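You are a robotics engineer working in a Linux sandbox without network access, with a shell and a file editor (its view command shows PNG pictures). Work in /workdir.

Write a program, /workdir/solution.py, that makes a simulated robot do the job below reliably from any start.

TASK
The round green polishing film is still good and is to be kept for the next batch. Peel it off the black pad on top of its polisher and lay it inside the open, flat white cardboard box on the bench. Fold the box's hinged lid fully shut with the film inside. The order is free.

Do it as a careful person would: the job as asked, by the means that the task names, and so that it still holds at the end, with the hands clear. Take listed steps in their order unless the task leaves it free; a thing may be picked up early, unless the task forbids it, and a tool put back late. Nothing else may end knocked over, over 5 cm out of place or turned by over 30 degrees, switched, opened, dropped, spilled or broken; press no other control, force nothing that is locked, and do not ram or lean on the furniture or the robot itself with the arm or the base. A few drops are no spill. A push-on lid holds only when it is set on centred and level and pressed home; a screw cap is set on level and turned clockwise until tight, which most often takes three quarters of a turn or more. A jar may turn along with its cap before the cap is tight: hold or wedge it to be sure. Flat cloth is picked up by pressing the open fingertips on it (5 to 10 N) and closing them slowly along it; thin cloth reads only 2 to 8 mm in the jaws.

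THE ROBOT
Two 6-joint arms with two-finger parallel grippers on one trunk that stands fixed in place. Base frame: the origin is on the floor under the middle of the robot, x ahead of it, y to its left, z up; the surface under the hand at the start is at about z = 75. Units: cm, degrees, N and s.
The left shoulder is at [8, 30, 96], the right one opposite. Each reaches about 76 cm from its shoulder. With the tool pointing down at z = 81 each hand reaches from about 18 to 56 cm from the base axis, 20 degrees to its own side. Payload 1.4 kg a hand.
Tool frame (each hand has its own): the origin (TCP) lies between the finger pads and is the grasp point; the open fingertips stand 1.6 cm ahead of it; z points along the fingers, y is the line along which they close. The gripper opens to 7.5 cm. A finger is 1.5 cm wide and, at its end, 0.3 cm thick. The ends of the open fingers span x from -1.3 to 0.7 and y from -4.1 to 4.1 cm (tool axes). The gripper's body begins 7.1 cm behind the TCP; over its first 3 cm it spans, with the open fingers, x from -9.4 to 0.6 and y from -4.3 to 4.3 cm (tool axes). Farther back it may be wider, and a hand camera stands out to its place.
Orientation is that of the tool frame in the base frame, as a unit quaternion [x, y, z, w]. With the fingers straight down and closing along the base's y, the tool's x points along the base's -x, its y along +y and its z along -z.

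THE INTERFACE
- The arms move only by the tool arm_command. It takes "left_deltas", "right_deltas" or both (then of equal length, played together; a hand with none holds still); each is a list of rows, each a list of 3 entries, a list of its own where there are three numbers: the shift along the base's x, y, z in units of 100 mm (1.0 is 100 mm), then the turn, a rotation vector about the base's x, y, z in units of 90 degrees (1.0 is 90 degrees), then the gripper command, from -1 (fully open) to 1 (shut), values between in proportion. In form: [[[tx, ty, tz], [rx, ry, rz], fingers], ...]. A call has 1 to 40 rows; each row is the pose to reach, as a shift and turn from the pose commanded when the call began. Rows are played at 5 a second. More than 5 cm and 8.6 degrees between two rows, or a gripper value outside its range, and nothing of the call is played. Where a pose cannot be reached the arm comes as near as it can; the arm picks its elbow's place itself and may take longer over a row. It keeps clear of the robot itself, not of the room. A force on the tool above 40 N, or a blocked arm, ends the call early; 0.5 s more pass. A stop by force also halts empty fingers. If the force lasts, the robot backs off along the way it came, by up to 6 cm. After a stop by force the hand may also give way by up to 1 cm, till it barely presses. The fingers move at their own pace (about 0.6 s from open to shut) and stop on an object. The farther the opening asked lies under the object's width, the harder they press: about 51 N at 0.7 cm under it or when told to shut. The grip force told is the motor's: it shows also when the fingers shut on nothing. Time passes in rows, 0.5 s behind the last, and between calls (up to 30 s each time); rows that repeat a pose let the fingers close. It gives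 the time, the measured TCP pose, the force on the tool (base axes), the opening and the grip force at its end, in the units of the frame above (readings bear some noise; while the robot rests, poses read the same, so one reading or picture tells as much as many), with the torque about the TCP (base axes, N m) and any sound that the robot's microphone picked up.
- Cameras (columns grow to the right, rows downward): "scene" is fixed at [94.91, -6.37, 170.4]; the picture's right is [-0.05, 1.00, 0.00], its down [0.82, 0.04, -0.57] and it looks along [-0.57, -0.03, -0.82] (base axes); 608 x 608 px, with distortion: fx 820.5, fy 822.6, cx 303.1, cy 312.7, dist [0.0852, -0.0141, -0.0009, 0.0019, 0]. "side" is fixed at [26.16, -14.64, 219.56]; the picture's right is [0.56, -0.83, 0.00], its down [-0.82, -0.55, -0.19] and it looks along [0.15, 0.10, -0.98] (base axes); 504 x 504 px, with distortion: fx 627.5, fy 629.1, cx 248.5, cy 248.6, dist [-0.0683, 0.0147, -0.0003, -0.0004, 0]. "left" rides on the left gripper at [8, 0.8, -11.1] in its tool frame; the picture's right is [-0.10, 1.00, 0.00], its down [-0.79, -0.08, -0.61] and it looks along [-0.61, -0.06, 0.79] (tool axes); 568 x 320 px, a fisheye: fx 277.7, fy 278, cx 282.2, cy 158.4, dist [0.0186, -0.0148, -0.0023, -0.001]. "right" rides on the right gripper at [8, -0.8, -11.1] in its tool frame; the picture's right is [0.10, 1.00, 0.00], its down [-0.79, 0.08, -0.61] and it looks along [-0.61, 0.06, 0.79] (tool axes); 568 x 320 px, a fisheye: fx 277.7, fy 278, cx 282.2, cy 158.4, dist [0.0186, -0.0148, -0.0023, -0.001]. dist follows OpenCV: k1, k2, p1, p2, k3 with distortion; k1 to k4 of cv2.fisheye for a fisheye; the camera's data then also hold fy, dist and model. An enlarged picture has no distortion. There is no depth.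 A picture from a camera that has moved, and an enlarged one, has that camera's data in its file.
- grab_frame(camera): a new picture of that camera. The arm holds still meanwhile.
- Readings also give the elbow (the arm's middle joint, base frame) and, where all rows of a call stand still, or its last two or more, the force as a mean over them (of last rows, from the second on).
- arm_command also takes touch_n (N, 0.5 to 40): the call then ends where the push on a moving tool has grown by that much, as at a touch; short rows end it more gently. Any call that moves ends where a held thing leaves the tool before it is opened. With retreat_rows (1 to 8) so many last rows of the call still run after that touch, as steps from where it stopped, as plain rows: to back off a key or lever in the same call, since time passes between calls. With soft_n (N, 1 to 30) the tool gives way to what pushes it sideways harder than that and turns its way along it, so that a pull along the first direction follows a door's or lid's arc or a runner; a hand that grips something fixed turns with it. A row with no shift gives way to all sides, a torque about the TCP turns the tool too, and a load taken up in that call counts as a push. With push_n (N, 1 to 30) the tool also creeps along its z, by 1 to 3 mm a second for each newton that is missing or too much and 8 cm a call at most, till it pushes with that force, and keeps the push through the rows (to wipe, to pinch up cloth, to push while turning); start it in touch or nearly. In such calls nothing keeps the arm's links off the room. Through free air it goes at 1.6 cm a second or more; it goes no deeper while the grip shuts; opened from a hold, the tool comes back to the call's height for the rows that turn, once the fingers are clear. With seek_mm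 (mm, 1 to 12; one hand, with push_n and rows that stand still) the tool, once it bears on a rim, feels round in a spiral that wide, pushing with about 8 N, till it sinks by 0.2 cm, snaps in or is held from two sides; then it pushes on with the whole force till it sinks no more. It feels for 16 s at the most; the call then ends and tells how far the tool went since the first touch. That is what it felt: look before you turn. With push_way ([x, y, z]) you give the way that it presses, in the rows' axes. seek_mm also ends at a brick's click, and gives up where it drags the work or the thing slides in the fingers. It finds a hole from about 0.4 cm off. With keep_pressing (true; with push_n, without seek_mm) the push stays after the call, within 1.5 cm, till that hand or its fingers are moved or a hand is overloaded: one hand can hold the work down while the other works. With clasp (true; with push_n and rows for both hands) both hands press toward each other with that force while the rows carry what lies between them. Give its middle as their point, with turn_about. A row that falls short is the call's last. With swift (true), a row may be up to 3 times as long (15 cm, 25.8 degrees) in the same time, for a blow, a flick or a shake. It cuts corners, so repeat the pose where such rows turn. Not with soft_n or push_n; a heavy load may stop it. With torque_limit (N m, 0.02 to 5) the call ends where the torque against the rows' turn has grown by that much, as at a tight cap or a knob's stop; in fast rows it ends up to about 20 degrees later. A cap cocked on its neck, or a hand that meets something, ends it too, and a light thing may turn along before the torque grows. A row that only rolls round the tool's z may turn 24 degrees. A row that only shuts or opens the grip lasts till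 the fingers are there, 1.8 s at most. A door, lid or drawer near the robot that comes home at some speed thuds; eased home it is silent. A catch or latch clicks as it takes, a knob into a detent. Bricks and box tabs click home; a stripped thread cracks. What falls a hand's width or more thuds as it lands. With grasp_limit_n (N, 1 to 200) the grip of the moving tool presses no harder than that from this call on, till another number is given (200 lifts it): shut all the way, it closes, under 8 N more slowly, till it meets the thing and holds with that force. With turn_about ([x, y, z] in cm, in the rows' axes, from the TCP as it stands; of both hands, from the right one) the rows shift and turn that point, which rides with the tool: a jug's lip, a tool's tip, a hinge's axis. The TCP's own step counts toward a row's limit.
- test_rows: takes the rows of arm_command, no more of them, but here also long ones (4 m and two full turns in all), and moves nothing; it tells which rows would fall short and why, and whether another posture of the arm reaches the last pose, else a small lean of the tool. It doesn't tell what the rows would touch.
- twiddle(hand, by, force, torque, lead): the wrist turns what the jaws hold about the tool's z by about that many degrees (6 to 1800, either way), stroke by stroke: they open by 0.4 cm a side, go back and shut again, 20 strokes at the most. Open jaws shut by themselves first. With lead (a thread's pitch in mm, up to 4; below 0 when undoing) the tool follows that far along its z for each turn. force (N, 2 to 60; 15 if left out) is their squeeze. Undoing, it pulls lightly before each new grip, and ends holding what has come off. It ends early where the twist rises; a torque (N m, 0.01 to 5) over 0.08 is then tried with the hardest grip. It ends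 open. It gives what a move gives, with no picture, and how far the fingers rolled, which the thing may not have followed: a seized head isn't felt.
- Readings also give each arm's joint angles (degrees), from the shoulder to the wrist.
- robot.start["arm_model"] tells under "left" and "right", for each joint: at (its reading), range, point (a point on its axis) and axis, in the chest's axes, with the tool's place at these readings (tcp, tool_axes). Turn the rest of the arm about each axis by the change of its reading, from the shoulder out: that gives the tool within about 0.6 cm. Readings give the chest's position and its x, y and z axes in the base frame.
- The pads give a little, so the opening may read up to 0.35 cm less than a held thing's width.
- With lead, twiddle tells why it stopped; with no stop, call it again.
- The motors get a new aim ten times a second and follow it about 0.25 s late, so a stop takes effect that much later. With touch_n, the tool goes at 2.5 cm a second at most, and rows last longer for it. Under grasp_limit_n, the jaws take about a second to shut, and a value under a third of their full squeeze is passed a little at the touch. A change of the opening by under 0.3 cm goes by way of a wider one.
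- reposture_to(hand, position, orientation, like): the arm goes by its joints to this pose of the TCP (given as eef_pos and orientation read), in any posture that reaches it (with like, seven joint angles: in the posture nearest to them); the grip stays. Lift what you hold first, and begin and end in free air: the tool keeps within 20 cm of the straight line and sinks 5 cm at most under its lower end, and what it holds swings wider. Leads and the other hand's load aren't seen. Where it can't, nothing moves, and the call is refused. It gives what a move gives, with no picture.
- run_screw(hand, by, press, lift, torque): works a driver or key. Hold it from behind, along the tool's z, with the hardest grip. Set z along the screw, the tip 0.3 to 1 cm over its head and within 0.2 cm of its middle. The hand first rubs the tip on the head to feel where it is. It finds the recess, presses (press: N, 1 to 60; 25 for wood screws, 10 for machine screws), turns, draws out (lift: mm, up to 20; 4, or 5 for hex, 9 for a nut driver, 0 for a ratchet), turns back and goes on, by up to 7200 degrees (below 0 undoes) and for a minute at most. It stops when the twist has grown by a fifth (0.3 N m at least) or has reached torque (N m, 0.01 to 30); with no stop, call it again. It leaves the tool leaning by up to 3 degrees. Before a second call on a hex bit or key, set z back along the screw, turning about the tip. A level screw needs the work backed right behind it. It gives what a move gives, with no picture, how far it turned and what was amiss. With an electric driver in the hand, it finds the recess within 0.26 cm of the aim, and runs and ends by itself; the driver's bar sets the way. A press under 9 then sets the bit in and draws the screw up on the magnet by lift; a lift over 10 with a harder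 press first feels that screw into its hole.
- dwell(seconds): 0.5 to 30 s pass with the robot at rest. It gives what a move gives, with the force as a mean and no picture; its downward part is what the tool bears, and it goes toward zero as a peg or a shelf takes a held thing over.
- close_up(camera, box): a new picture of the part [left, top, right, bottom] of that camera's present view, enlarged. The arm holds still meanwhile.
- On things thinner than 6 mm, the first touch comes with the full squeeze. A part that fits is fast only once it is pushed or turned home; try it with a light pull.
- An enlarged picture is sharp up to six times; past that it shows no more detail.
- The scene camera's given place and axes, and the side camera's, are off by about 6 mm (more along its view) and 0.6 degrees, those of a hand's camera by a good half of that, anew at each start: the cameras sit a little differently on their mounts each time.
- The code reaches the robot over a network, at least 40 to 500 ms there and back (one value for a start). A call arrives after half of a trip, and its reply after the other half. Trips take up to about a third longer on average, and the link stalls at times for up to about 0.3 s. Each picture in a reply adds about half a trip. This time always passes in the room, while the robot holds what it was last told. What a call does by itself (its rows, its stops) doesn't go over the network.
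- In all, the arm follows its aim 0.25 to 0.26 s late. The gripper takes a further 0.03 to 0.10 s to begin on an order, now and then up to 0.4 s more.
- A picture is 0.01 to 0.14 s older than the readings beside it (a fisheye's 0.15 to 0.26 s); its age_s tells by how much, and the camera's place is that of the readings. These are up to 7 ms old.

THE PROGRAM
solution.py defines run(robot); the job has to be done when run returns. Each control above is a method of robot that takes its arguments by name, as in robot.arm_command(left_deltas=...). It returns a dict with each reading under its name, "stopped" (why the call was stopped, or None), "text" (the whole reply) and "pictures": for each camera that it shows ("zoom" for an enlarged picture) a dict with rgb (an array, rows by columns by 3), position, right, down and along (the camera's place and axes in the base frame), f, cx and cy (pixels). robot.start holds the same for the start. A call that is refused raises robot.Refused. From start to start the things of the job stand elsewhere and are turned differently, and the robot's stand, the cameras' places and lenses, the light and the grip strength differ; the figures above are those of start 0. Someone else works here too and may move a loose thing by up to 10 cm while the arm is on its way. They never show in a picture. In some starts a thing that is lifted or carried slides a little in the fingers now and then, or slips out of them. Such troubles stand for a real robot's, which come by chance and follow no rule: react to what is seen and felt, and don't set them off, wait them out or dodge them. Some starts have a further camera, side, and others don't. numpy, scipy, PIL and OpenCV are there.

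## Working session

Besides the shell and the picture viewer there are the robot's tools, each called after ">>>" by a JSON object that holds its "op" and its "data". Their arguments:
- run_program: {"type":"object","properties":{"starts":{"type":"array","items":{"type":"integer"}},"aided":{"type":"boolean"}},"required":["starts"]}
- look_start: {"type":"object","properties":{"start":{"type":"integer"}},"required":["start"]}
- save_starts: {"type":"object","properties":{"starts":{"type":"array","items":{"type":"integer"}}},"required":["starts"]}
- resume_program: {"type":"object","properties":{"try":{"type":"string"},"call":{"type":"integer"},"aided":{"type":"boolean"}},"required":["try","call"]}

Start 0 reads:
t: 0.0
left_eef_pos: [39.68, 30.06, 89.39]
left_orientation: [0.0, 1.0, -0.004, -0.001]
left_wrist_force: [-0.5, 0.3, 0.1]
left_ft_torque: [-0.01, -0.01, -0.03]
left_width: 7.5
left_grasp_force: 0.1
left_joint angles: [-0.2, 26.3, 0.0, 91.9, 61.9, 89.6, -0.2]
left_elbow: [19.66, 30.06, 119.83]
right_eef_pos: [40.04, -30.06, 88.96]
right_orientation: [0.0, 1.0, 0.004, 0.005]
right_wrist_force: [-0.7, 0.2, -0.3]
right_ft_torque: [0.0, -0.01, -0.02]
right_width: 7.48
right_grasp_force: 0.1
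right_joint angles: [-0.3, 26.7, 0.0, 92.1, 60.6, 89.6, -0.2]
right_elbow: [19.88, -30.02, 119.61]
chest position: [0.02, 0.0, 96.01]
chest axes: [[1.0, 0.0, 0.0], [0.0, 1.0, 0.0], [0.0, 0.0, 1.0]]
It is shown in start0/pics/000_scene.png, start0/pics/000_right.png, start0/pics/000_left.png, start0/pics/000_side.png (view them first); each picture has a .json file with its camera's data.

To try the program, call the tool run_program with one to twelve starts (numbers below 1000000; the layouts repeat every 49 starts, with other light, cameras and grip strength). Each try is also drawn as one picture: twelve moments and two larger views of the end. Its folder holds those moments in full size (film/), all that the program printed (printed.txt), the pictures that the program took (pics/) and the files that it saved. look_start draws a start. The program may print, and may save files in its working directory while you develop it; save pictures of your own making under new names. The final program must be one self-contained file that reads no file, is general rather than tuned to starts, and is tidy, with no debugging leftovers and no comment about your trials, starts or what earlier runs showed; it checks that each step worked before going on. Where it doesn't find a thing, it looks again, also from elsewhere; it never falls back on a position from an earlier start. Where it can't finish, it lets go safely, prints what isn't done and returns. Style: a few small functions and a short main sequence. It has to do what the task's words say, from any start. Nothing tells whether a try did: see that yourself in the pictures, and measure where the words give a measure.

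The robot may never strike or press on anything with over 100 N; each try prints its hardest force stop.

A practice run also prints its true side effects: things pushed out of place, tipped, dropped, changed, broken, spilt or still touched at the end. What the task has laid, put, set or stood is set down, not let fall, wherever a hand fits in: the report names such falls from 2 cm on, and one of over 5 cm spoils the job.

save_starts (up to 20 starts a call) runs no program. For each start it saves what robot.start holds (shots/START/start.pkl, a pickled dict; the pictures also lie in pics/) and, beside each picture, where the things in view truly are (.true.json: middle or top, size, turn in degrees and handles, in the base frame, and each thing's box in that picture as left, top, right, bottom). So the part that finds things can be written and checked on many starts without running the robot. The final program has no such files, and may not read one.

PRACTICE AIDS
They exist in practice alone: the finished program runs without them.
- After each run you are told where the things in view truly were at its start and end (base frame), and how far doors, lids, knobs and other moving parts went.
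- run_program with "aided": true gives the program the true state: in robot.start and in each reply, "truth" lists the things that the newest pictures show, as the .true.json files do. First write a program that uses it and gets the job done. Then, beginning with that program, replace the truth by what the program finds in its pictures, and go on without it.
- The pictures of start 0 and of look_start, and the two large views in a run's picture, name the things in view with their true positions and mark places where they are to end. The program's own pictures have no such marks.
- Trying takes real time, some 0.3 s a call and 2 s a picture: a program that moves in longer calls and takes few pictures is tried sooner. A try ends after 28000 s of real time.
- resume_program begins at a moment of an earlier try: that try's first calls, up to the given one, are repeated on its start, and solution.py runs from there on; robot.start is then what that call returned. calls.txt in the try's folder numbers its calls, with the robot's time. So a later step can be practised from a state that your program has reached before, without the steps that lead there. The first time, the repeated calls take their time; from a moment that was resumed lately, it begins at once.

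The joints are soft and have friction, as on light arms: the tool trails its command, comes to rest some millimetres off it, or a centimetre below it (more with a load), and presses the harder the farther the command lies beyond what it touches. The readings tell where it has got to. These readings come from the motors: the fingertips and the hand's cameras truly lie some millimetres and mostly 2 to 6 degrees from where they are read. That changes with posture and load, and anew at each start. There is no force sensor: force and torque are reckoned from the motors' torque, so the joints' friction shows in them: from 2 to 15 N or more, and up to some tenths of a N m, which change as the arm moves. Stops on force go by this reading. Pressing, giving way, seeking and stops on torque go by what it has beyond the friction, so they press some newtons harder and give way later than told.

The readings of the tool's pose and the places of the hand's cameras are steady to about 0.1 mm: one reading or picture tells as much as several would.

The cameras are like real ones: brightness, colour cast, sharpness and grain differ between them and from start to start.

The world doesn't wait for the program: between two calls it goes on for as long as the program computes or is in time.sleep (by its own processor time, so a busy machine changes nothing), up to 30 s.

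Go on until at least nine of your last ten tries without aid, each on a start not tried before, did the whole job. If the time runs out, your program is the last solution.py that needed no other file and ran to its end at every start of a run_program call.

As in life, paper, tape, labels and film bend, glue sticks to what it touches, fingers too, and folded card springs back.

```bash
cd /workdir; ls -laR . | head -50; cat start0/pics/*.json; nproc; free -g; python3 -V; pip list 2>/dev/null
```

```text
.:
total 16
drwxr-xr-x  4 agent agent 4096 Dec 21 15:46 .
drwxr-xr-x 22 root  root  4096 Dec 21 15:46 ..
drwxr-xr-x  2 agent agent 4096 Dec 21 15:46 pics
drwxr-xr-x  3 agent agent 4096 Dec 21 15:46 start0

./pics:
total 8
drwxr-xr-x 2 agent agent 4096 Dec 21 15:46 .
drwxr-xr-x 4 agent agent 4096 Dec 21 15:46 ..

./start0:
total 12
drwxr-xr-x 3 agent agent 4096 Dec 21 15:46 .
drwxr-xr-x 4 agent agent 4096 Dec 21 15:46 ..
drwxr-xr-x 2 agent agent 4096 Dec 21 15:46 pics

./start0/pics:
total 1360
drwxr-xr-x 2 agent agent   4096 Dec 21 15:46 .
drwxr-xr-x 3 agent agent   4096 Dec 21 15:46 ..
-rw-r--r-- 1 agent agent    274 Jan  1  1970 000_left.json
-rw-r--r-- 1 agent agent 263316 Jan  1  1970 000_left.png
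-rw-r--r-- 1 agent agent    272 Jan  1  1970 000_right.json
-rw-r--r-- 1 agent agent 245672 Jan  1  1970 000_right.png
-rw-r--r-- 1 agent agent    273 Jan  1  1970 000_scene.json
-rw-r--r-- 1 agent agent 455965 Jan  1  1970 000_scene.png
-rw-r--r-- 1 agent agent    277 Jan  1  1970 000_side.json
-rw-r--r-- 1 agent agent 395587 Jan  1  1970 000_side.png
{"position": [31.74, 30.92, 100.48], "right": [0.0953, 0.9955, -0.007], "down": [0.7881, -0.0711, 0.6115], "along": [0.6082, -0.0638, -0.7912], "f": 277.7, "cx": 282.2, "cy": 158.4, "fy": 278.0, "dist": [0.0186, -0.0148, -0.0023, -0.001], "model": "fisheye", "age_s": 0.228}{"position": [31.97, -30.85, 99.93], "right": [-0.0984, 0.9951, 0.0059], "down": [0.7806, 0.0735, 0.6206], "along": [0.6172, 0.0658, -0.7841], "f": 277.7, "cx": 282.2, "cy": 158.4, "fy": 278.0, "dist": [0.0186, -0.0148, -0.0023, -0.001], "model": "fisheye", "age_s": 0.22}{"position": [94.91, -6.37, 170.4], "right": [-0.0528, 0.9986, 0.0], "down": [0.8206, 0.0434, -0.5698], "along": [-0.569, -0.0301, -0.8218], "f": 820.5, "cx": 303.1, "cy": 312.7, "fy": 822.6, "dist": [0.0852, -0.0141, -0.0009, 0.0019, 0], "model": "radial", "age_s": 0.088}{"position": [26.16, -14.64, 219.56], "right": [0.5565, -0.8309, 0.0], "down": [-0.8165, -0.5469, -0.1852], "along": [0.1539, 0.1031, -0.9827], "f": 627.5, "cx": 248.5, "cy": 248.6, "fy": 629.1, "dist": [-0.0683, 0.0147, -0.0003, -0.0004, 0], "model": "radial", "age_s": 0.052}2
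               total        used        free      shared  buff/cache   available
Mem:               3           0           3           0           0           3
Swap:              0           0           0
Python 3.13.15
```

View /workdir/start0/pics/000_scene.png

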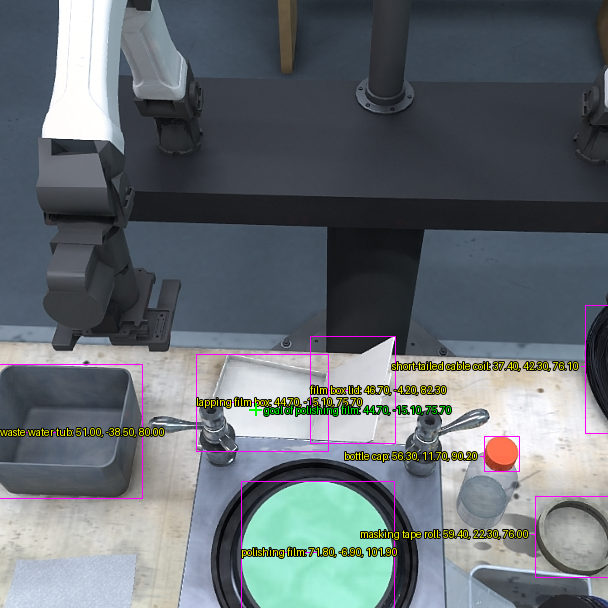

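View /workdir/start0/pics/000_right.png

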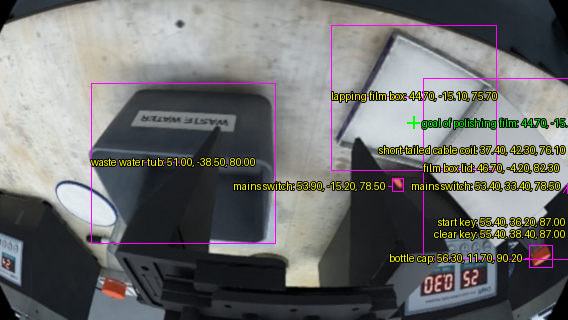

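View /workdir/start0/pics/000_left.png

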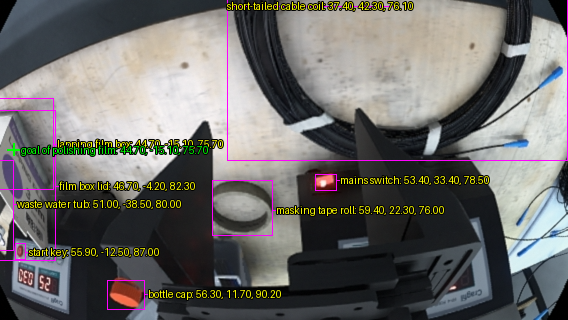

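View /workdir/start0/pics/000_side.png

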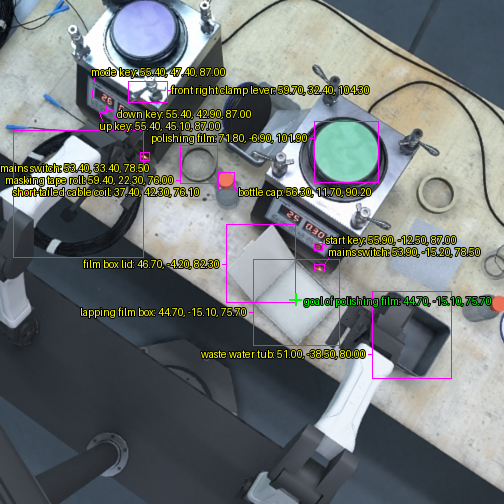

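>>> {"op": "save_starts", "data": {"starts": [0,1,2,3,4,5,6,7,8,9,10,11,12,13,14,15,16,17,18,19]}}

```text
shots/0: start.pkl, pics/000_scene.true.json, pics/000_right.true.json, pics/000_left.true.json, pics/000_side.true.json
shots/1: start.pkl, pics/000_scene.true.json, pics/000_right.true.json, pics/000_left.true.json, pics/000_side.true.json
shots/2: start.pkl, pics/000_scene.true.json, pics/000_right.true.json, pics/000_left.true.json, pics/000_side.true.json
shots/3: start.pkl, pics/000_scene.true.json, pics/000_right.true.json, pics/000_left.true.json, pics/000_side.true.json
shots/4: start.pkl, pics/000_scene.true.json, pics/000_right.true.json, pics/000_left.true.json, pics/000_side.true.json
shots/5: start.pkl, pics/000_scene.true.json, pics/000_right.true.json, pics/000_left.true.json, pics/000_side.true.json
shots/6: start.pkl, pics/000_scene.true.json, pics/000_right.true.json, pics/000_left.true.json, pics/000_side.true.json
shots/7: start.pkl, pics/000_scene.true.json, pics/000_right.true.json, pics/000_left.true.json, pics/000_side.true.json
shots/8: start.pkl, pics/000_scene.true.json, pics/000_right.true.json, pics/000_left.true.json, pics/000_side.true.json
shots/9: start.pkl, pics/000_scene.true.json, pics/000_right.true.json, pics/000_left.true.json, pics/000_side.true.json
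shots/10: start.pkl, pics/000_scene.true.json, pics/000_right.true.json, pics/000_left.true.json, pics/000_side.true.json
shots/11: start.pkl, pics/000_scene.true.json, pics/000_right.true.json, pics/000_left.true.json, pics/000_side.true.json
shots/12: start.pkl, pics/000_scene.true.json, pics/000_right.true.json, pics/000_left.true.json, pics/000_side.true.json
shots/13: start.pkl, pics/000_scene.true.json, pics/000_right.true.json, pics/000_left.true.json, pics/000_side.true.json
shots/14: start.pkl, pics/000_scene.true.json, pics/000_right.true.json, pics/000_left.true.json, pics/000_side.true.json
shots/15: start.pkl, pics/000_scene.true.json, pics/000_right.true.json, pics/000_left.true.json, pics/000_side.true.json
shots/16: start.pkl, pics/000_scene.true.json, pics/000_right.true.json, pics/000_left.true.json, pics/000_side.true.json
shots/17: start.pkl, pics/000_scene.true.json, pics/000_right.true.json, pics/000_left.true.json, pics/000_side.true.json
shots/18: start.pkl, pics/000_scene.true.json, pics/000_right.true.json, pics/000_left.true.json, pics/000_side.true.json
shots/19: start.pkl, pics/000_scene.true.json, pics/000_right.true.json, pics/000_left.true.json, pics/000_side.true.json
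```

>>> {"op": "save_starts", "data": {"starts": [20,21,22,23,24,25,26,27,28,29,30,31,32,33,34,35,36,37,38,39]}}

```text
shots/20: start.pkl, pics/000_scene.true.json, pics/000_right.true.json, pics/000_left.true.json, pics/000_side.true.json
shots/21: start.pkl, pics/000_scene.true.json, pics/000_right.true.json, pics/000_left.true.json, pics/000_side.true.json
shots/22: start.pkl, pics/000_scene.true.json, pics/000_right.true.json, pics/000_left.true.json, pics/000_side.true.json
shots/23: start.pkl, pics/000_scene.true.json, pics/000_right.true.json, pics/000_left.true.json, pics/000_side.true.json
shots/24: start.pkl, pics/000_scene.true.json, pics/000_right.true.json, pics/000_left.true.json, pics/000_side.true.json
shots/25: start.pkl, pics/000_scene.true.json, pics/000_right.true.json, pics/000_left.true.json, pics/000_side.true.json
shots/26: start.pkl, pics/000_scene.true.json, pics/000_right.true.json, pics/000_left.true.json, pics/000_side.true.json
shots/27: start.pkl, pics/000_scene.true.json, pics/000_right.true.json, pics/000_left.true.json, pics/000_side.true.json
shots/28: start.pkl, pics/000_scene.true.json, pics/000_right.true.json, pics/000_left.true.json, pics/000_side.true.json
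shots/29: start.pkl, pics/000_scene.true.json, pics/000_right.true.json, pics/000_left.true.json, pics/000_side.true.json
shots/30: start.pkl, pics/000_scene.true.json, pics/000_right.true.json, pics/000_left.true.json, pics/000_side.true.json
shots/31: start.pkl, pics/000_scene.true.json, pics/000_right.true.json, pics/000_left.true.json, pics/000_side.true.json
shots/32: start.pkl, pics/000_scene.true.json, pics/000_right.true.json, pics/000_left.true.json, pics/000_side.true.json
shots/33: start.pkl, pics/000_scene.true.json, pics/000_right.true.json, pics/000_left.true.json, pics/000_side.true.json
shots/34: start.pkl, pics/000_scene.true.json, pics/000_right.true.json, pics/000_left.true.json, pics/000_side.true.json
shots/35: start.pkl, pics/000_scene.true.json, pics/000_right.true.json, pics/000_left.true.json, pics/000_side.true.json
shots/36: start.pkl, pics/000_scene.true.json, pics/000_right.true.json, pics/000_left.true.json, pics/000_side.true.json
shots/37: start.pkl, pics/000_scene.true.json, pics/000_right.true.json, pics/000_left.true.json, pics/000_side.true.json
shots/38: start.pkl, pics/000_scene.true.json, pics/000_right.true.json, pics/000_left.true.json, pics/000_side.true.json
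shots/39: start.pkl, pics/000_scene.true.json, pics/000_right.true.json, pics/000_left.true.json, pics/000_side.true.json
```

```bash
cd /workdir; ls -R shots/0; cat shots/0/pics/000_side.true.json; echo; python3 -c "
import pickle
d=pickle.load(open('shots/0/start.pkl','rb'))
for k,v in d.items():
    if k=='pictures':
        for c,p in v.items(): print(c,{a:(b if a!='rgb' else b.shape) for a,b in p.items()})
    else: print(k,v)
"; python3 -c "import cv2,scipy,numpy;print(cv2.__version__,scipy.__version__,numpy.__version__)"; python3 -c "import matplotlib"; python3 -c "import torch"; python3 -c "import sklearn"
```

```text
shots/0:
pics
start.pkl

shots/0/pics:
000_left.json
000_left.png
000_left.true.json
000_right.json
000_right.png
000_right.true.json
000_scene.json
000_scene.png
000_scene.true.json
000_side.json
000_side.png
000_side.true.json
{"time_s": 0.0, "things": [{"name": "polishing film", "centre": [71.8, -6.9, 101.9], "corners": [[78.2, -6.9, 101.9], [71.8, -0.6, 101.9], [65.5, -6.9, 101.9], [71.8, -13.3, 101.9]], "top_z": 101.9, "box": [314, 121, 378, 182]}, {"name": "lapping film box", "centre": [44.7, -15.1, 75.7], "size": [14.0, 14.0, 1.4], "yaw": -11.0, "tilt": 0, "foot_top_z": [75.0, 76.4], "box": [253, 259, 339, 345]}, {"name": "film box lid", "centre": [46.7, -4.2, 82.3], "handles": [[47.5, 0.0, 88.3]], "moves": "turns", "axis": [-0.98, 0.18, 0.0], "pivot": [46.0, -8.2, 76.5], "now": 125.0, "shut_open": [0.0, 125.0], "box": [226, 224, 295, 302]}, {"name": "start key", "centre": [55.4, 36.2, 87.0], "handles": [[55.3, 36.2, 87.0]], "moves": "slides", "axis": [0.91, 0.0, -0.43], "now": -0.0, "shut_open": [0.0, 0.1]}, {"name": "waste water tub", "centre": [51.0, -38.5, 80.0], "size": [16.0, 13.0, 10.0], "yaw": -90.0, "tilt": 0, "foot_top_z": [75.0,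 85.0], "box": [372, 291, 451, 378]}, {"name": "mains switch", "centre": [53.4, 33.4, 78.5], "handles": [[53.0, 33.3, 78.5]], "moves": "turns", "axis": [0.0, 0.0, 1.0], "pivot": [53.4, 33.4, 78.5], "now": 12.0, "shut_open": [-12.0, 12.0], "box": [140, 152, 149, 160]}, {"name": "clear key", "centre": [55.4, 38.4, 87.0], "handles": [[55.3, 38.4, 87.0]], "moves": "slides", "axis": [0.91, 0.0, -0.43], "now": -0.0, "shut_open": [0.0, 0.1]}, {"name": "short-tailed cable coil", "centre": [37.4, 42.3, 76.1], "size": [31.2, 31.2, 2.2], "yaw": -90.0, "tilt": 0, "foot_top_z": [75.0, 77.2], "box": [13, 130, 143, 257]}, {"name": "down key", "centre": [55.4, 42.9, 87.0], "handles": [[55.3, 42.9, 87.0]], "moves": "slides", "axis": [0.91, 0.0, -0.43], "now": -0.0, "shut_open": [0.0, 0.1], "box": [107, 110, 113, 117]}, {"name": "up key", "centre": [55.4, 45.1, 87.0], "handles": [[55.3, 45.1, 87.0]], "moves": "slides", "axis": [0.91, 0.0, -0.43], "now": -0.0, "shut_open": [0.0, 0.1], "box": [99, 105, 106, 112]}, {"name": "mains switch", "centre": [53.9, -15.2, 78.5], "handles": [[53.5, -15.3, 78.5]], "moves": "turns", "axis": [0.0, 0.0, 1.0], "pivot": [53.9, -15.2, 78.5], "now": 12.0, "shut_open": [-12.0, 12.0], "box": [314, 264, 324, 271]}, {"name": "mode key", "centre": [55.4, 47.4, 87.0], "handles": [[55.3, 47.4, 87.0]], "moves": "slides", "axis": [0.91, 0.0, -0.43], "now": -0.0, "shut_open": [0.0, 0.1], "box": [91, 101, 97, 107]}, {"name": "start key", "centre": [55.9, -12.5, 87.0], "handles": [[55.8, -12.5, 87.0]], "moves": "slides", "axis": [0.91, -0.01, -0.43], "now": -0.0, "shut_open": [0.0, 0.1], "box": [314, 243, 322, 250]}, {"name": "bottle cap", "centre": [56.3, 11.7, 90.2], "size": [3.3, 3.3, 1.4], "yaw": -70.0, "tilt": 0, "foot_top_z": [89.5, 90.9], "box": [218, 172, 234, 189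]}, {"name": "masking tape roll", "centre": [59.4, 22.3, 76.0], "size": [8.7, 8.7, 2.0], "yaw": -60.0, "tilt": 0, "foot_top_z": [75.0, 77.0], "box": [180, 145, 217, 183]}, {"name": "front right clamp lever", "centre": [59.7, 32.4, 104.3], "handles": [[56.9, 33.2, 105.1]], "moves": "turns", "axis": [0.0, 0.0, -1.0], "pivot": [61.1, 32.2, 103.0], "now": 112.0, "shut_open": [0.0, 115.0], "box": [128, 81, 167, 102]}]}
stopped None
text t: 0.0
left_eef_pos: [39.68, 30.06, 89.39]
left_orientation: [0.0, 1.0, -0.004, -0.001]
left_wrist_force: [-0.5, 0.3, 0.1]
left_ft_torque: [-0.01, -0.01, -0.03]
left_width: 7.5
left_grasp_force: 0.1
left_joint angles: [-0.2, 26.3, 0.0, 91.9, 61.9, 89.6, -0.2]
left_elbow: [19.66, 30.06, 119.83]
right_eef_pos: [40.04, -30.06, 88.96]
right_orientation: [0.0, 1.0, 0.004, 0.005]
right_wrist_force: [-0.7, 0.2, -0.3]
right_ft_torque: [0.0, -0.01, -0.02]
right_width: 7.48
right_grasp_force: 0.1
right_joint angles: [-0.3, 26.7, 0.0, 92.1, 60.6, 89.6, -0.2]
right_elbow: [19.88, -30.02, 119.61]
chest position: [0.02, 0.0, 96.01]
chest axes: [[1.0, 0.0, 0.0], [0.0, 1.0, 0.0], [0.0, 0.0, 1.0]]
t 0.0
left_eef_pos [39.68, 30.06, 89.39]
left_orientation [0.0, 1.0, -0.004, -0.001]
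left_wrist_force [-0.5, 0.3, 0.1]
left_ft_torque [-0.01, -0.01, -0.03]
left_width 7.5
left_grasp_force 0.1
left_joint angles [-0.2, 26.3, 0.0, 91.9, 61.9, 89.6, -0.2]
left_elbow [19.66, 30.06, 119.83]
right_eef_pos [40.04, -30.06, 88.96]
right_orientation [0.0, 1.0, 0.004, 0.005]
right_wrist_force [-0.7, 0.2, -0.3]
right_ft_torque [0.0, -0.01, -0.02]
right_width 7.48
right_grasp_force 0.1
right_joint angles [-0.3, 26.7, 0.0, 92.1, 60.6, 89.6, -0.2]
right_elbow [19.88, -30.02, 119.61]
chest position [0.02, 0.0, 96.01]
chest axes [[1.0, 0.0, 0.0], [0.0, 1.0, 0.0], [0.0, 0.0, 1.0]]
scene {'position': array([ 94.91,  -6.37, 170.4 ]), 'right': array([-0.0528,  0.9986,  0.    ]), 'down': array([ 0.8206,  0.0434, -0.5698]), 'along': array([-0.569 , -0.0301, -0.8218]), 'f': 820.5, 'cx': 303.1, 'cy': 312.7, 'fy': 822.6, 'dist': array([ 0.0852, -0.0141, -0.0009,  0.0019,  0.    ]), 'model': 'radial', 'age_s': 0.088, 'rgb': (608, 608, 3)}
right {'position': array([ 31.97, -30.85,  99.93]), 'right': array([-0.0984,  0.9951,  0.0059]), 'down': array([0.7806, 0.0735, 0.6206]), 'along': array([ 0.6172,  0.0658, -0.7841]), 'f': 277.7, 'cx': 282.2, 'cy': 158.4, 'fy': 278.0, 'dist': array([ 0.0186, -0.0148, -0.0023, -0.001 ]), 'model': 'fisheye', 'age_s': 0.22, 'rgb': (320, 568, 3)}
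left {'position': array([ 31.74,  30.92, 100.48]), 'right': array([ 0.0953,  0.9955, -0.007 ]), 'down': array([ 0.7881, -0.0711,  0.6115]), 'along': array([ 0.6082, -0.0638, -0.7912]), 'f': 277.7, 'cx': 282.2, 'cy': 158.4, 'fy': 278.0, 'dist': array([ 0.0186, -0.0148, -0.0023, -0.001 ]), 'model': 'fisheye', 'age_s': 0.228, 'rgb': (320, 568, 3)}
side {'position': array([ 26.16, -14.64, 219.56]), 'right': array([ 0.5565, -0.8309,  0.    ]), 'down': array([-0.8165, -0.5469, -0.1852]), 'along': array([ 0.1539,  0.1031, -0.9827]), 'f': 627.5, 'cx': 248.5, 'cy': 248.6, 'fy': 629.1, 'dist': array([-0.0683,  0.0147, -0.0003, -0.0004,  0.    ]), 'model': 'radial', 'age_s': 0.052, 'rgb': (504, 504, 3)}
arm_model {'left': {'at': [-0.23, 26.27, 0.0, 91.86, 61.95, 89.6, -0.21], 'range': [[-148.0, 173.0], [-88.0, 118.0], [0.0, 0.0], [2.0, 175.0], [-88.0, 88.0], [2.0, 178.0], [-118.0, 118.0]], 'point': [[6.0, 30.0, -4.09], [8.0, 30.01, 0.0], [8.0, 30.01, 0.0], [19.69, 30.05, 23.67], [44.12, 30.15, 17.41], [48.06, 30.17, 10.0], [44.1, 30.13, 6.48]], 'axis': [[0.0, 0.0, -1.0], [-0.004, 1.0, 0.0], [0.0, 0.0, 0.0], [-0.004, 1.0, 0.0], [-0.004, 1.0, 0.0], [1.0, 0.004, -0.0015], [0.0015, 0.0069, 1.0]], 'slides': [False, False, False, False, False, False, False], 'tcp': [39.68, 30.04, -6.61], 'tool_axes': [[-1.0, -0.0004, 0.0015], [-0.0004, 1.0, -0.0069], [-0.0015, -0.0069, -1.0]]}, 'right': {'at': [-0.27, 26.72, 0.0, 92.12, 60.59, 89.61, -0.23], 'range': [[-148.0, 173.0], [-88.0, 118.0], [0.0, 0.0], [2.0, 175.0], [-88.0, 88.0], [2.0, 178.0], [-118.0, 118.0]], 'point': [[6.0, -30.0, -4.09], [8.0, -30.01, 0.0], [8.0, -30.01, 0.0], [19.87, -30.06, 23.58], [44.23, -30.18, 17.02], [48.25, -30.2, 9.66], [44.33, -30.16, 6.09]], 'axis': [[0.0, 0.0, 1.0], [0.0048, 1.0, 0.0], [0.0, 0.0, 0.0], [0.0048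, 1.0, 0.0], [0.0048, 1.0, 0.0], [-0.9999, 0.0048, -0.0099], [0.01, 0.0067, -0.9999]], 'slides': [False, False, False, False, False, False, False], 'tcp': [40.06, -30.07, -7.05], 'tool_axes': [[-1.0, 0.0007, -0.01], [0.0007, 1.0, 0.0067], [0.01, 0.0067, -0.9999]]}}
4.12.0 1.16.1 2.3.5Traceback (most recent call last):
  File "<string>", line 1, in <module>
    import matplotlib
ModuleNotFoundError: No module named 'matplotlib'
Traceback (most recent call last):
  File "<string>", line 1, in <module>
    import torch
ModuleNotFoundError: No module named 'torch'
Traceback (most recent call last):
  File "<string>", line 1, in <module>
    import sklearn
ModuleNotFoundError: No module named 'sklearn'
```

>>> {"op": "save_starts", "data": {"starts": [40,41,42,43,44,45,46,47,48]}}

```text
shots/40: start.pkl, pics/000_scene.true.json, pics/000_right.true.json, pics/000_left.true.json, pics/000_side.true.json
shots/41: start.pkl, pics/000_scene.true.json, pics/000_right.true.json, pics/000_left.true.json, pics/000_side.true.json
shots/42: start.pkl, pics/000_scene.true.json, pics/000_right.true.json, pics/000_left.true.json, pics/000_side.true.json
shots/43: start.pkl, pics/000_scene.true.json, pics/000_right.true.json, pics/000_left.true.json, pics/000_side.true.json
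shots/44: start.pkl, pics/000_scene.true.json, pics/000_right.true.json, pics/000_left.true.json, pics/000_side.true.json
shots/45: start.pkl, pics/000_scene.true.json, pics/000_right.true.json, pics/000_left.true.json, pics/000_side.true.json
shots/46: start.pkl, pics/000_scene.true.json, pics/000_right.true.json, pics/000_left.true.json, pics/000_side.true.json
shots/47: start.pkl, pics/000_scene.true.json, pics/000_right.true.json, pics/000_left.true.json, pics/000_side.true.json
shots/48: start.pkl, pics/000_scene.true.json, pics/000_right.true.json, pics/000_left.true.json, pics/000_side.true.json
```

```bash
cd /workdir; mkdir -p dev; cat > dev/summary.py <<'E'
import pickle,json,glob,os
import numpy as np
for s in range(49):
    if not os.path.exists(f'shots/{s}/start.pkl'): continue
    d=pickle.load(open(f'shots/{s}/start.pkl','rb'))
    T={}
    for f in glob.glob(f'shots/{s}/pics/*.true.json'):
        for t in json.load(open(f))['things']:
            T.setdefault(t['name'],t)
    film=T.get('polishing film');box=T.get('lapping film box');lid=T.get('film box lid')
    print(s,list(d['pictures']).__len__(),'film',film and film['centre'],'box',box and (box['centre'],box['size'],box['yaw']),'lid',lid and (lid['pivot'],lid['axis'],lid['now']), 'scene',d['pictures']['scene']['position'], d['left_eef_pos'])
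E
python3 dev/summary.py
```

```text
0 4 film [71.8, -6.9, 101.9] box ([44.7, -15.1, 75.7], [14.0, 14.0, 1.4], -11.0) lid ([46.0, -8.2, 76.5], [-0.98, 0.18, 0.0], 125.0) scene [ 94.91  -6.37 170.4 ] [39.68, 30.06, 89.39]
1 4 film [66.8, 8.1, 101.9] box ([39.3, 0.6, 75.7], [14.0, 14.0, 1.4], 174.0) lid ([38.5, -6.4, 76.5], [0.99, -0.11, 0.0], 125.0) scene [118.31   2.25 193.06] [39.8, 29.94, 88.5]
2 4 film [71.8, -6.9, 101.9] box ([41.7, -11.3, 75.7], [14.0, 14.0, 1.4], 95.0) lid ([34.7, -11.9, 76.5], [0.09, -1.0, 0.0], 125.0) scene [ 79.96  64.81 147.82] [39.71, 29.99, 88.66]
3 4 film [71.8, -6.9, 101.9] box ([43.1, 1.2, 75.7], [14.0, 14.0, 1.4], 11.0) lid ([41.8, 8.1, 76.5], [-0.98, -0.18, 0.0], 125.0) scene [ 94.02 -35.97 161.34] [39.82, 29.85, 88.55]
4 4 film [71.8, -6.9, 101.9] box ([41.7, -2.8, 75.7], [14.0, 14.0, 1.4], 14.0) lid ([40.0, 4.0, 76.5], [-0.97, -0.25, 0.0], 125.0) scene [ 16.63 -41.88 173.49] [39.72, 30.16, 88.64]
5 4 film [71.8, 3.1, 101.9] box ([42.7, -2.3, 75.7], [14.0, 14.0, 1.4], 178.0) lid ([42.4, -9.3, 76.5], [1.0, -0.04, 0.0], 125.0) scene [ 85.31  47.56 158.87] [39.67, 30.0, 88.5]
6 4 film [71.8, -6.9, 101.9] box ([42.9, -17.8, 75.7], [14.0, 14.0, 1.4], 88.0) lid ([35.9, -17.5, 76.5], [-0.04, -1.0, 0.0], 125.0) scene [ 89.58  14.32 174.45] [39.79, 30.22, 88.53]
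7 4 film [61.8, 3.1, 101.9] box ([31.4, 4.7, 75.7], [14.0, 14.0, 1.4], -179.0) lid ([31.6, -2.3, 76.5], [1.0, 0.02, 0.0], 125.0) scene [ 60.03 -49.26 166.43] [39.73, 29.98, 88.49]
8 4 film [71.8, -6.9, 101.9] box ([42.5, -14.5, 75.7], [14.0, 14.0, 1.4], 90.0) lid ([35.5, -14.5, 76.5], [0.01, -1.0, 0.0], 125.0) scene [ 91.92   9.67 173.5 ] [39.72, 29.97, 88.57]
9 4 film [66.8, -11.9, 101.9] box ([37.6, -18.9, 75.7], [14.0, 14.0, 1.4], 88.0) lid ([30.6, -18.6, 76.5], [-0.04, -1.0, 0.0], 125.0) scene [ 38.52  56.25 173.35] [30.59, 30.04, 88.43]
10 4 film [62.8, 31.7, 101.9] box ([43.6, 10.4, 75.7], [14.0, 14.0, 1.4], -163.0) lid ([45.6, 3.7, 76.5], [0.96, 0.29, 0.0], 125.0) scene [100.77   3.92 168.53] [39.05, 21.92, 88.86]
11 4 film [71.8, -6.9, 101.9] box ([41.2, -1.4, 75.7], [14.0, 14.0, 1.4], -7.0) lid ([42.0, 5.6, 76.5], [-0.99, 0.11, 0.0], 125.0) scene [114.74 -30.24 194.93] [39.78, 29.96, 88.54]
12 4 film [71.8, -6.9, 101.9] box ([44.7, -10.5, 75.7], [14.0, 14.0, 1.4], 85.0) lid ([37.7, -9.9, 76.5], [-0.09, -1.0, 0.0], 125.0) scene [ 69.74  64.91 154.77] [39.75, 30.01, 88.51]
13 4 film [71.8, 3.1, 101.9] box ([43.9, 6.2, 75.7], [14.0, 14.0, 1.4], 83.0) lid ([36.9, 7.0, 76.5], [-0.12, -0.99, 0.0], 125.0) scene [ 92.7  -86.58 172.45] [39.38, 29.93, 89.0]
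14 4 film [71.8, -6.9, 101.9] box ([42.0, -14.6, 75.7], [14.0, 14.0, 1.4], 24.0) lid ([39.2, -8.2, 76.5], [-0.92, -0.4, 0.0], 125.0) scene [ 97.82  36.57 157.45] [39.68, 29.93, 88.53]
15 4 film [71.8, -1.9, 101.9] box ([42.8, -10.0, 75.7], [14.0, 14.0, 1.4], -27.0) lid ([46.0, -3.8, 76.5], [-0.89, 0.46, 0.0], 124.8) scene [ 99.21   8.01 166.19] [39.33, 30.01, 89.15]
16 4 film [76.9, 24.6, 101.9] box ([54.0, 3.7, 75.7], [14.0, 14.0, 1.4], 141.0) lid ([49.6, -1.7, 76.5], [0.77, -0.64, 0.0], 125.0) scene [100.85  14.01 173.75] [39.78, 29.86, 88.57]
17 4 film [66.8, -6.9, 101.9] box ([38.4, -14.6, 75.7], [14.0, 14.0, 1.4], 178.0) lid ([38.2, -21.6, 76.5], [1.0, -0.03, 0.0], 120.1) scene [112.79  19.87 195.06] [30.66, 29.76, 88.53]
18 4 film [71.8, -6.9, 101.9] box ([42.0, -0.1, 75.7], [14.0, 14.0, 1.4], 18.0) lid ([39.8, 6.6, 76.5], [-0.95, -0.31, 0.0], 125.0) scene [ 84.77  54.09 154.62] [39.81, 30.28, 88.55]
19 4 film [74.1, -27.4, 101.9] box ([58.7, -1.4, 75.7], [14.0, 14.0, 1.4], 33.0) lid ([54.8, 4.4, 76.5], [-0.83, -0.55, 0.0], 125.0) scene [122.61  -0.63 148.2 ] [39.86, 29.99, 88.51]
20 4 film [71.8, -6.9, 101.9] box ([44.1, -12.1, 75.7], [14.0, 14.0, 1.4], 91.0) lid ([37.1, -12.2, 76.5], [0.02, -1.0, 0.0], 125.0) scene [ 75.59 -46.77 168.85] [39.64, 30.28, 88.48]
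21 4 film [66.8, -1.9, 101.9] box ([37.7, 8.1, 75.7], [14.0, 14.0, 1.4], 7.0) lid ([36.8, 15.0, 76.5], [-0.99, -0.12, 0.0], 125.0) scene [105.17  18.73 151.55] [39.72, 30.28, 88.53]
22 4 film [60.0, -48.6, 101.9] box ([42.6, -24.3, 75.7], [14.0, 14.0, 1.4], 51.0) lid ([37.1, -19.9, 76.5], [-0.63, -0.78, 0.0], 125.0) scene [115.17  30.66 151.2 ] [39.77, 29.71, 88.5]
23 4 film [66.8, 3.1, 101.9] box ([38.9, -3.7, 75.7], [14.0, 14.0, 1.4], -165.0) lid ([40.8, -10.4, 76.5], [0.96, 0.27, 0.0], 125.0) scene [ 74.13  60.8  149.08] [39.98, 29.96, 88.52]
24 4 film [76.9, 17.6, 101.9] box ([53.5, -1.3, 75.7], [14.0, 14.0, 1.4], -167.0) lid ([55.0, -8.1, 76.5], [0.98, 0.22, 0.0], 125.0) scene [117.62   1.85 156.25] [49.86, 30.24, 88.78]
25 4 film [71.8, -6.9, 101.9] box ([44.3, -2.2, 75.7], [14.0, 14.0, 1.4], -6.0) lid ([45.1, 4.8, 76.5], [-0.99, 0.11, 0.0], 125.0) scene [ 80.95 -64.25 143.43] [39.87, 29.74, 88.68]
26 4 film [71.8, -1.9, 101.9] box ([43.0, 1.8, 75.7], [14.0, 14.0, 1.4], 30.0) lid ([39.5, 7.9, 76.5], [-0.87, -0.5, 0.0], 125.0) scene [ 74.3   36.82 173.65] [39.83, 29.8, 88.5]
27 4 film [66.8, 3.1, 101.9] box ([37.7, 6.3, 75.7], [14.0, 14.0, 1.4], 157.0) lid ([35.0, -0.1, 76.5], [0.92, -0.39, 0.0], 125.0) scene [ 96.65 -26.91 158.39] [39.66, 29.8, 88.45]
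28 4 film [71.8, 3.1, 101.9] box ([42.3, 12.4, 75.7], [14.0, 14.0, 1.4], 4.0) lid ([41.8, 19.4, 76.5], [-1.0, -0.07, 0.0], 125.0) scene [ 64.99 -54.37 163.57] [30.7, 29.99, 88.52]
29 4 film [66.8, -1.9, 101.9] box ([35.3, -0.8, 75.7], [14.0, 14.0, 1.4], -180.0) lid ([35.3, -7.8, 76.5], [1.0, 0.01, 0.0], 125.0) scene [ 71.51  49.44 163.28] [39.7, 30.08, 88.45]
30 4 film [71.8, -1.9, 101.9] box ([40.5, 5.6, 75.7], [14.0, 14.0, 1.4], -178.0) lid ([40.7, -1.4, 76.5], [1.0, 0.03, 0.0], 125.0) scene [ 98.55  12.84 165.93] [39.67, 29.96, 88.7]
31 4 film [71.8, -6.9, 101.9] box ([45.1, -3.5, 75.7], [14.0, 14.0, 1.4], 4.0) lid ([44.6, 3.5, 76.5], [-1.0, -0.08, 0.0], 125.0) scene [ 67.6  -49.83 166.66] [39.75, 30.07, 88.62]
32 4 film [71.8, 13.1, 101.9] box ([41.6, 11.4, 75.7], [14.0, 14.0, 1.4], 71.0) lid ([35.0, 13.7, 76.5], [-0.33, -0.94, 0.0], 125.0) scene [ 91.05 -50.34 205.28] [39.69, 30.14, 88.57]
33 4 film [71.8, -6.9, 101.9] box ([42.2, -14.6, 75.7], [14.0, 14.0, 1.4], 94.0) lid ([35.2, -15.1, 76.5], [0.07, -1.0, 0.0], 125.0) scene [ 70.3  -41.83 175.23] [39.62, 30.06, 88.48]
34 4 film [71.8, -6.9, 101.9] box ([43.7, -5.2, 75.7], [14.0, 14.0, 1.4], 0.0) lid ([43.7, 1.8, 76.5], [-1.0, -0.01, 0.0], 125.0) scene [ 59.16  54.21 165.44] [39.8, 30.04, 88.57]
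35 4 film [66.8, -11.9, 101.9] box ([37.6, -2.9, 75.7], [14.0, 14.0, 1.4], -12.0) lid ([39.0, 3.9, 76.5], [-0.98, 0.21, 0.0], 125.0) scene [ 78.47  43.8  165.75] [30.66, 30.02, 88.44]
36 4 film [71.8, 3.1, 101.9] box ([42.3, 0.9, 75.7], [14.0, 14.0, 1.4], 2.0) lid ([42.1, 7.9, 76.5], [-1.0, -0.03, 0.0], 125.0) scene [ 91.91 -53.51 146.72] [39.79, 30.18, 88.6]
37 4 film [71.8, 3.1, 101.9] box ([42.1, 8.2, 75.7], [14.0, 14.0, 1.4], -171.0) lid ([43.2, 1.3, 76.5], [0.99, 0.15, 0.0], 125.0) scene [ 21.61 -51.5  165.96] [39.85, 30.04, 88.54]
38 4 film [71.8, -6.9, 101.9] box ([43.6, -9.5, 75.7], [14.0, 14.0, 1.4], 105.0) lid ([36.8, -11.3, 76.5], [0.25, -0.97, 0.0], 125.0) scene [ 79.64  49.77 164.13] [39.95, 29.98, 88.57]
39 4 film [71.8, -6.9, 101.9] box ([42.5, -7.3, 75.7], [14.0, 14.0, 1.4], 168.0) lid ([41.0, -14.1, 76.5], [0.98, -0.21, 0.0], 125.0) scene [ 92.38   5.91 172.59] [39.65, 30.0, 88.5]
40 4 film [71.8, -6.9, 101.9] box ([41.2, 2.2, 75.7], [14.0, 14.0, 1.4], 179.0) lid ([41.1, -4.8, 76.5], [1.0, -0.02, 0.0], 125.0) scene [ 83.43  47.72 161.03] [39.69, 29.9, 88.48]
41 4 film [71.8, 3.1, 101.9] box ([41.8, 0.4, 75.7], [14.0, 14.0, 1.4], -22.0) lid ([44.5, 6.9, 76.5], [-0.93, 0.38, 0.0], 125.0) scene [ 99.14 -38.95 153.41] [39.82, 30.16, 88.51]
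42 4 film [71.8, -6.9, 101.9] box ([42.9, -18.5, 75.7], [14.0, 14.0, 1.4], 18.0) lid ([40.7, -11.9, 76.5], [-0.95, -0.32, 0.0], 125.0) scene [ 70.51  48.57 167.77] [39.57, 30.11, 88.89]
43 4 film [71.8, 3.1, 101.9] box ([42.2, -4.1, 75.7], [14.0, 14.0, 1.4], 173.0) lid ([41.3, -11.0, 76.5], [0.99, -0.13, 0.0], 125.0) scene [ 87.78  22.   171.81] [39.74, 30.06, 88.49]
44 4 film [71.8, -16.9, 101.9] box ([43.1, -23.3, 75.7], [14.0, 14.0, 1.4], 73.0) lid ([36.4, -21.3, 76.5], [-0.29, -0.96, 0.0], 125.0) scene [ 20.66  73.41 203.05] [39.62, 29.98, 88.64]
45 4 film [61.8, 3.1, 101.9] box ([33.0, 11.3, 75.7], [14.0, 14.0, 1.4], -9.0) lid ([34.1, 18.2, 76.5], [-0.99, 0.16, 0.0], 125.0) scene [ 76.02 -38.4  164.73] [39.73, 30.03, 88.56]
46 4 film [76.9, 31.7, 101.9] box ([59.3, 8.9, 75.7], [14.0, 14.0, 1.4], 125.0) lid ([53.5, 4.9, 76.5], [0.57, -0.82, 0.0], 125.0) scene [ 49.55 -62.71 155.55] [39.79, 30.32, 88.55]
47 4 film [61.8, 3.1, 101.9] box ([31.9, -3.3, 75.7], [14.0, 14.0, 1.4], -157.0) lid ([34.6, -9.8, 76.5], [0.92, 0.39, 0.0], 125.0) scene [ 86.84  23.07 164.69] [39.72, 30.28, 88.51]
48 4 film [61.8, -6.9, 101.9] box ([30.6, -8.3, 75.7], [14.0, 14.0, 1.4], -2.0) lid ([30.9, -1.3, 76.5], [-1.0, 0.04, 0.0], 125.0) scene [ 93.27 -38.24 149.77] [30.27, 30.0, 88.57]
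```

```bash
cd /workdir; cat > dev/montage.py <<'E'
import pickle,sys,cv2,numpy as np
cam=sys.argv[1]; out=sys.argv[2]; ss=list(map(int,sys.argv[3:]))
ims=[]
for s in ss:
    d=pickle.load(open(f'shots/{s}/start.pkl','rb'))
    im=d['pictures'][cam]['rgb'][:,:,::-1].copy()
    h,w=im.shape[:2]; im=cv2.resize(im,(480,int(480*h/w)))
    cv2.putText(im,str(s),(5,25),0,0.9,(0,0,255),2); ims.append(im)
H=max(i.shape[0] for i in ims)
ims=[np.pad(i,((0,H-i.shape[0]),(0,0),(0,0))) for i in ims]
while len(ims)%4: ims.append(ims[0]*0)
cv2.imwrite(out,np.vstack([np.hstack(ims[i:i+4]) for i in range(0,len(ims),4)]))
E
python3 dev/montage.py scene dev/m1.png 0 1 2 3 4 5 6 7 9 10 16 19; python3 dev/montage.py side dev/m2.png 0 1 2 3 4 5 6 7 9 10 22 46
```

```text
(no output)
```

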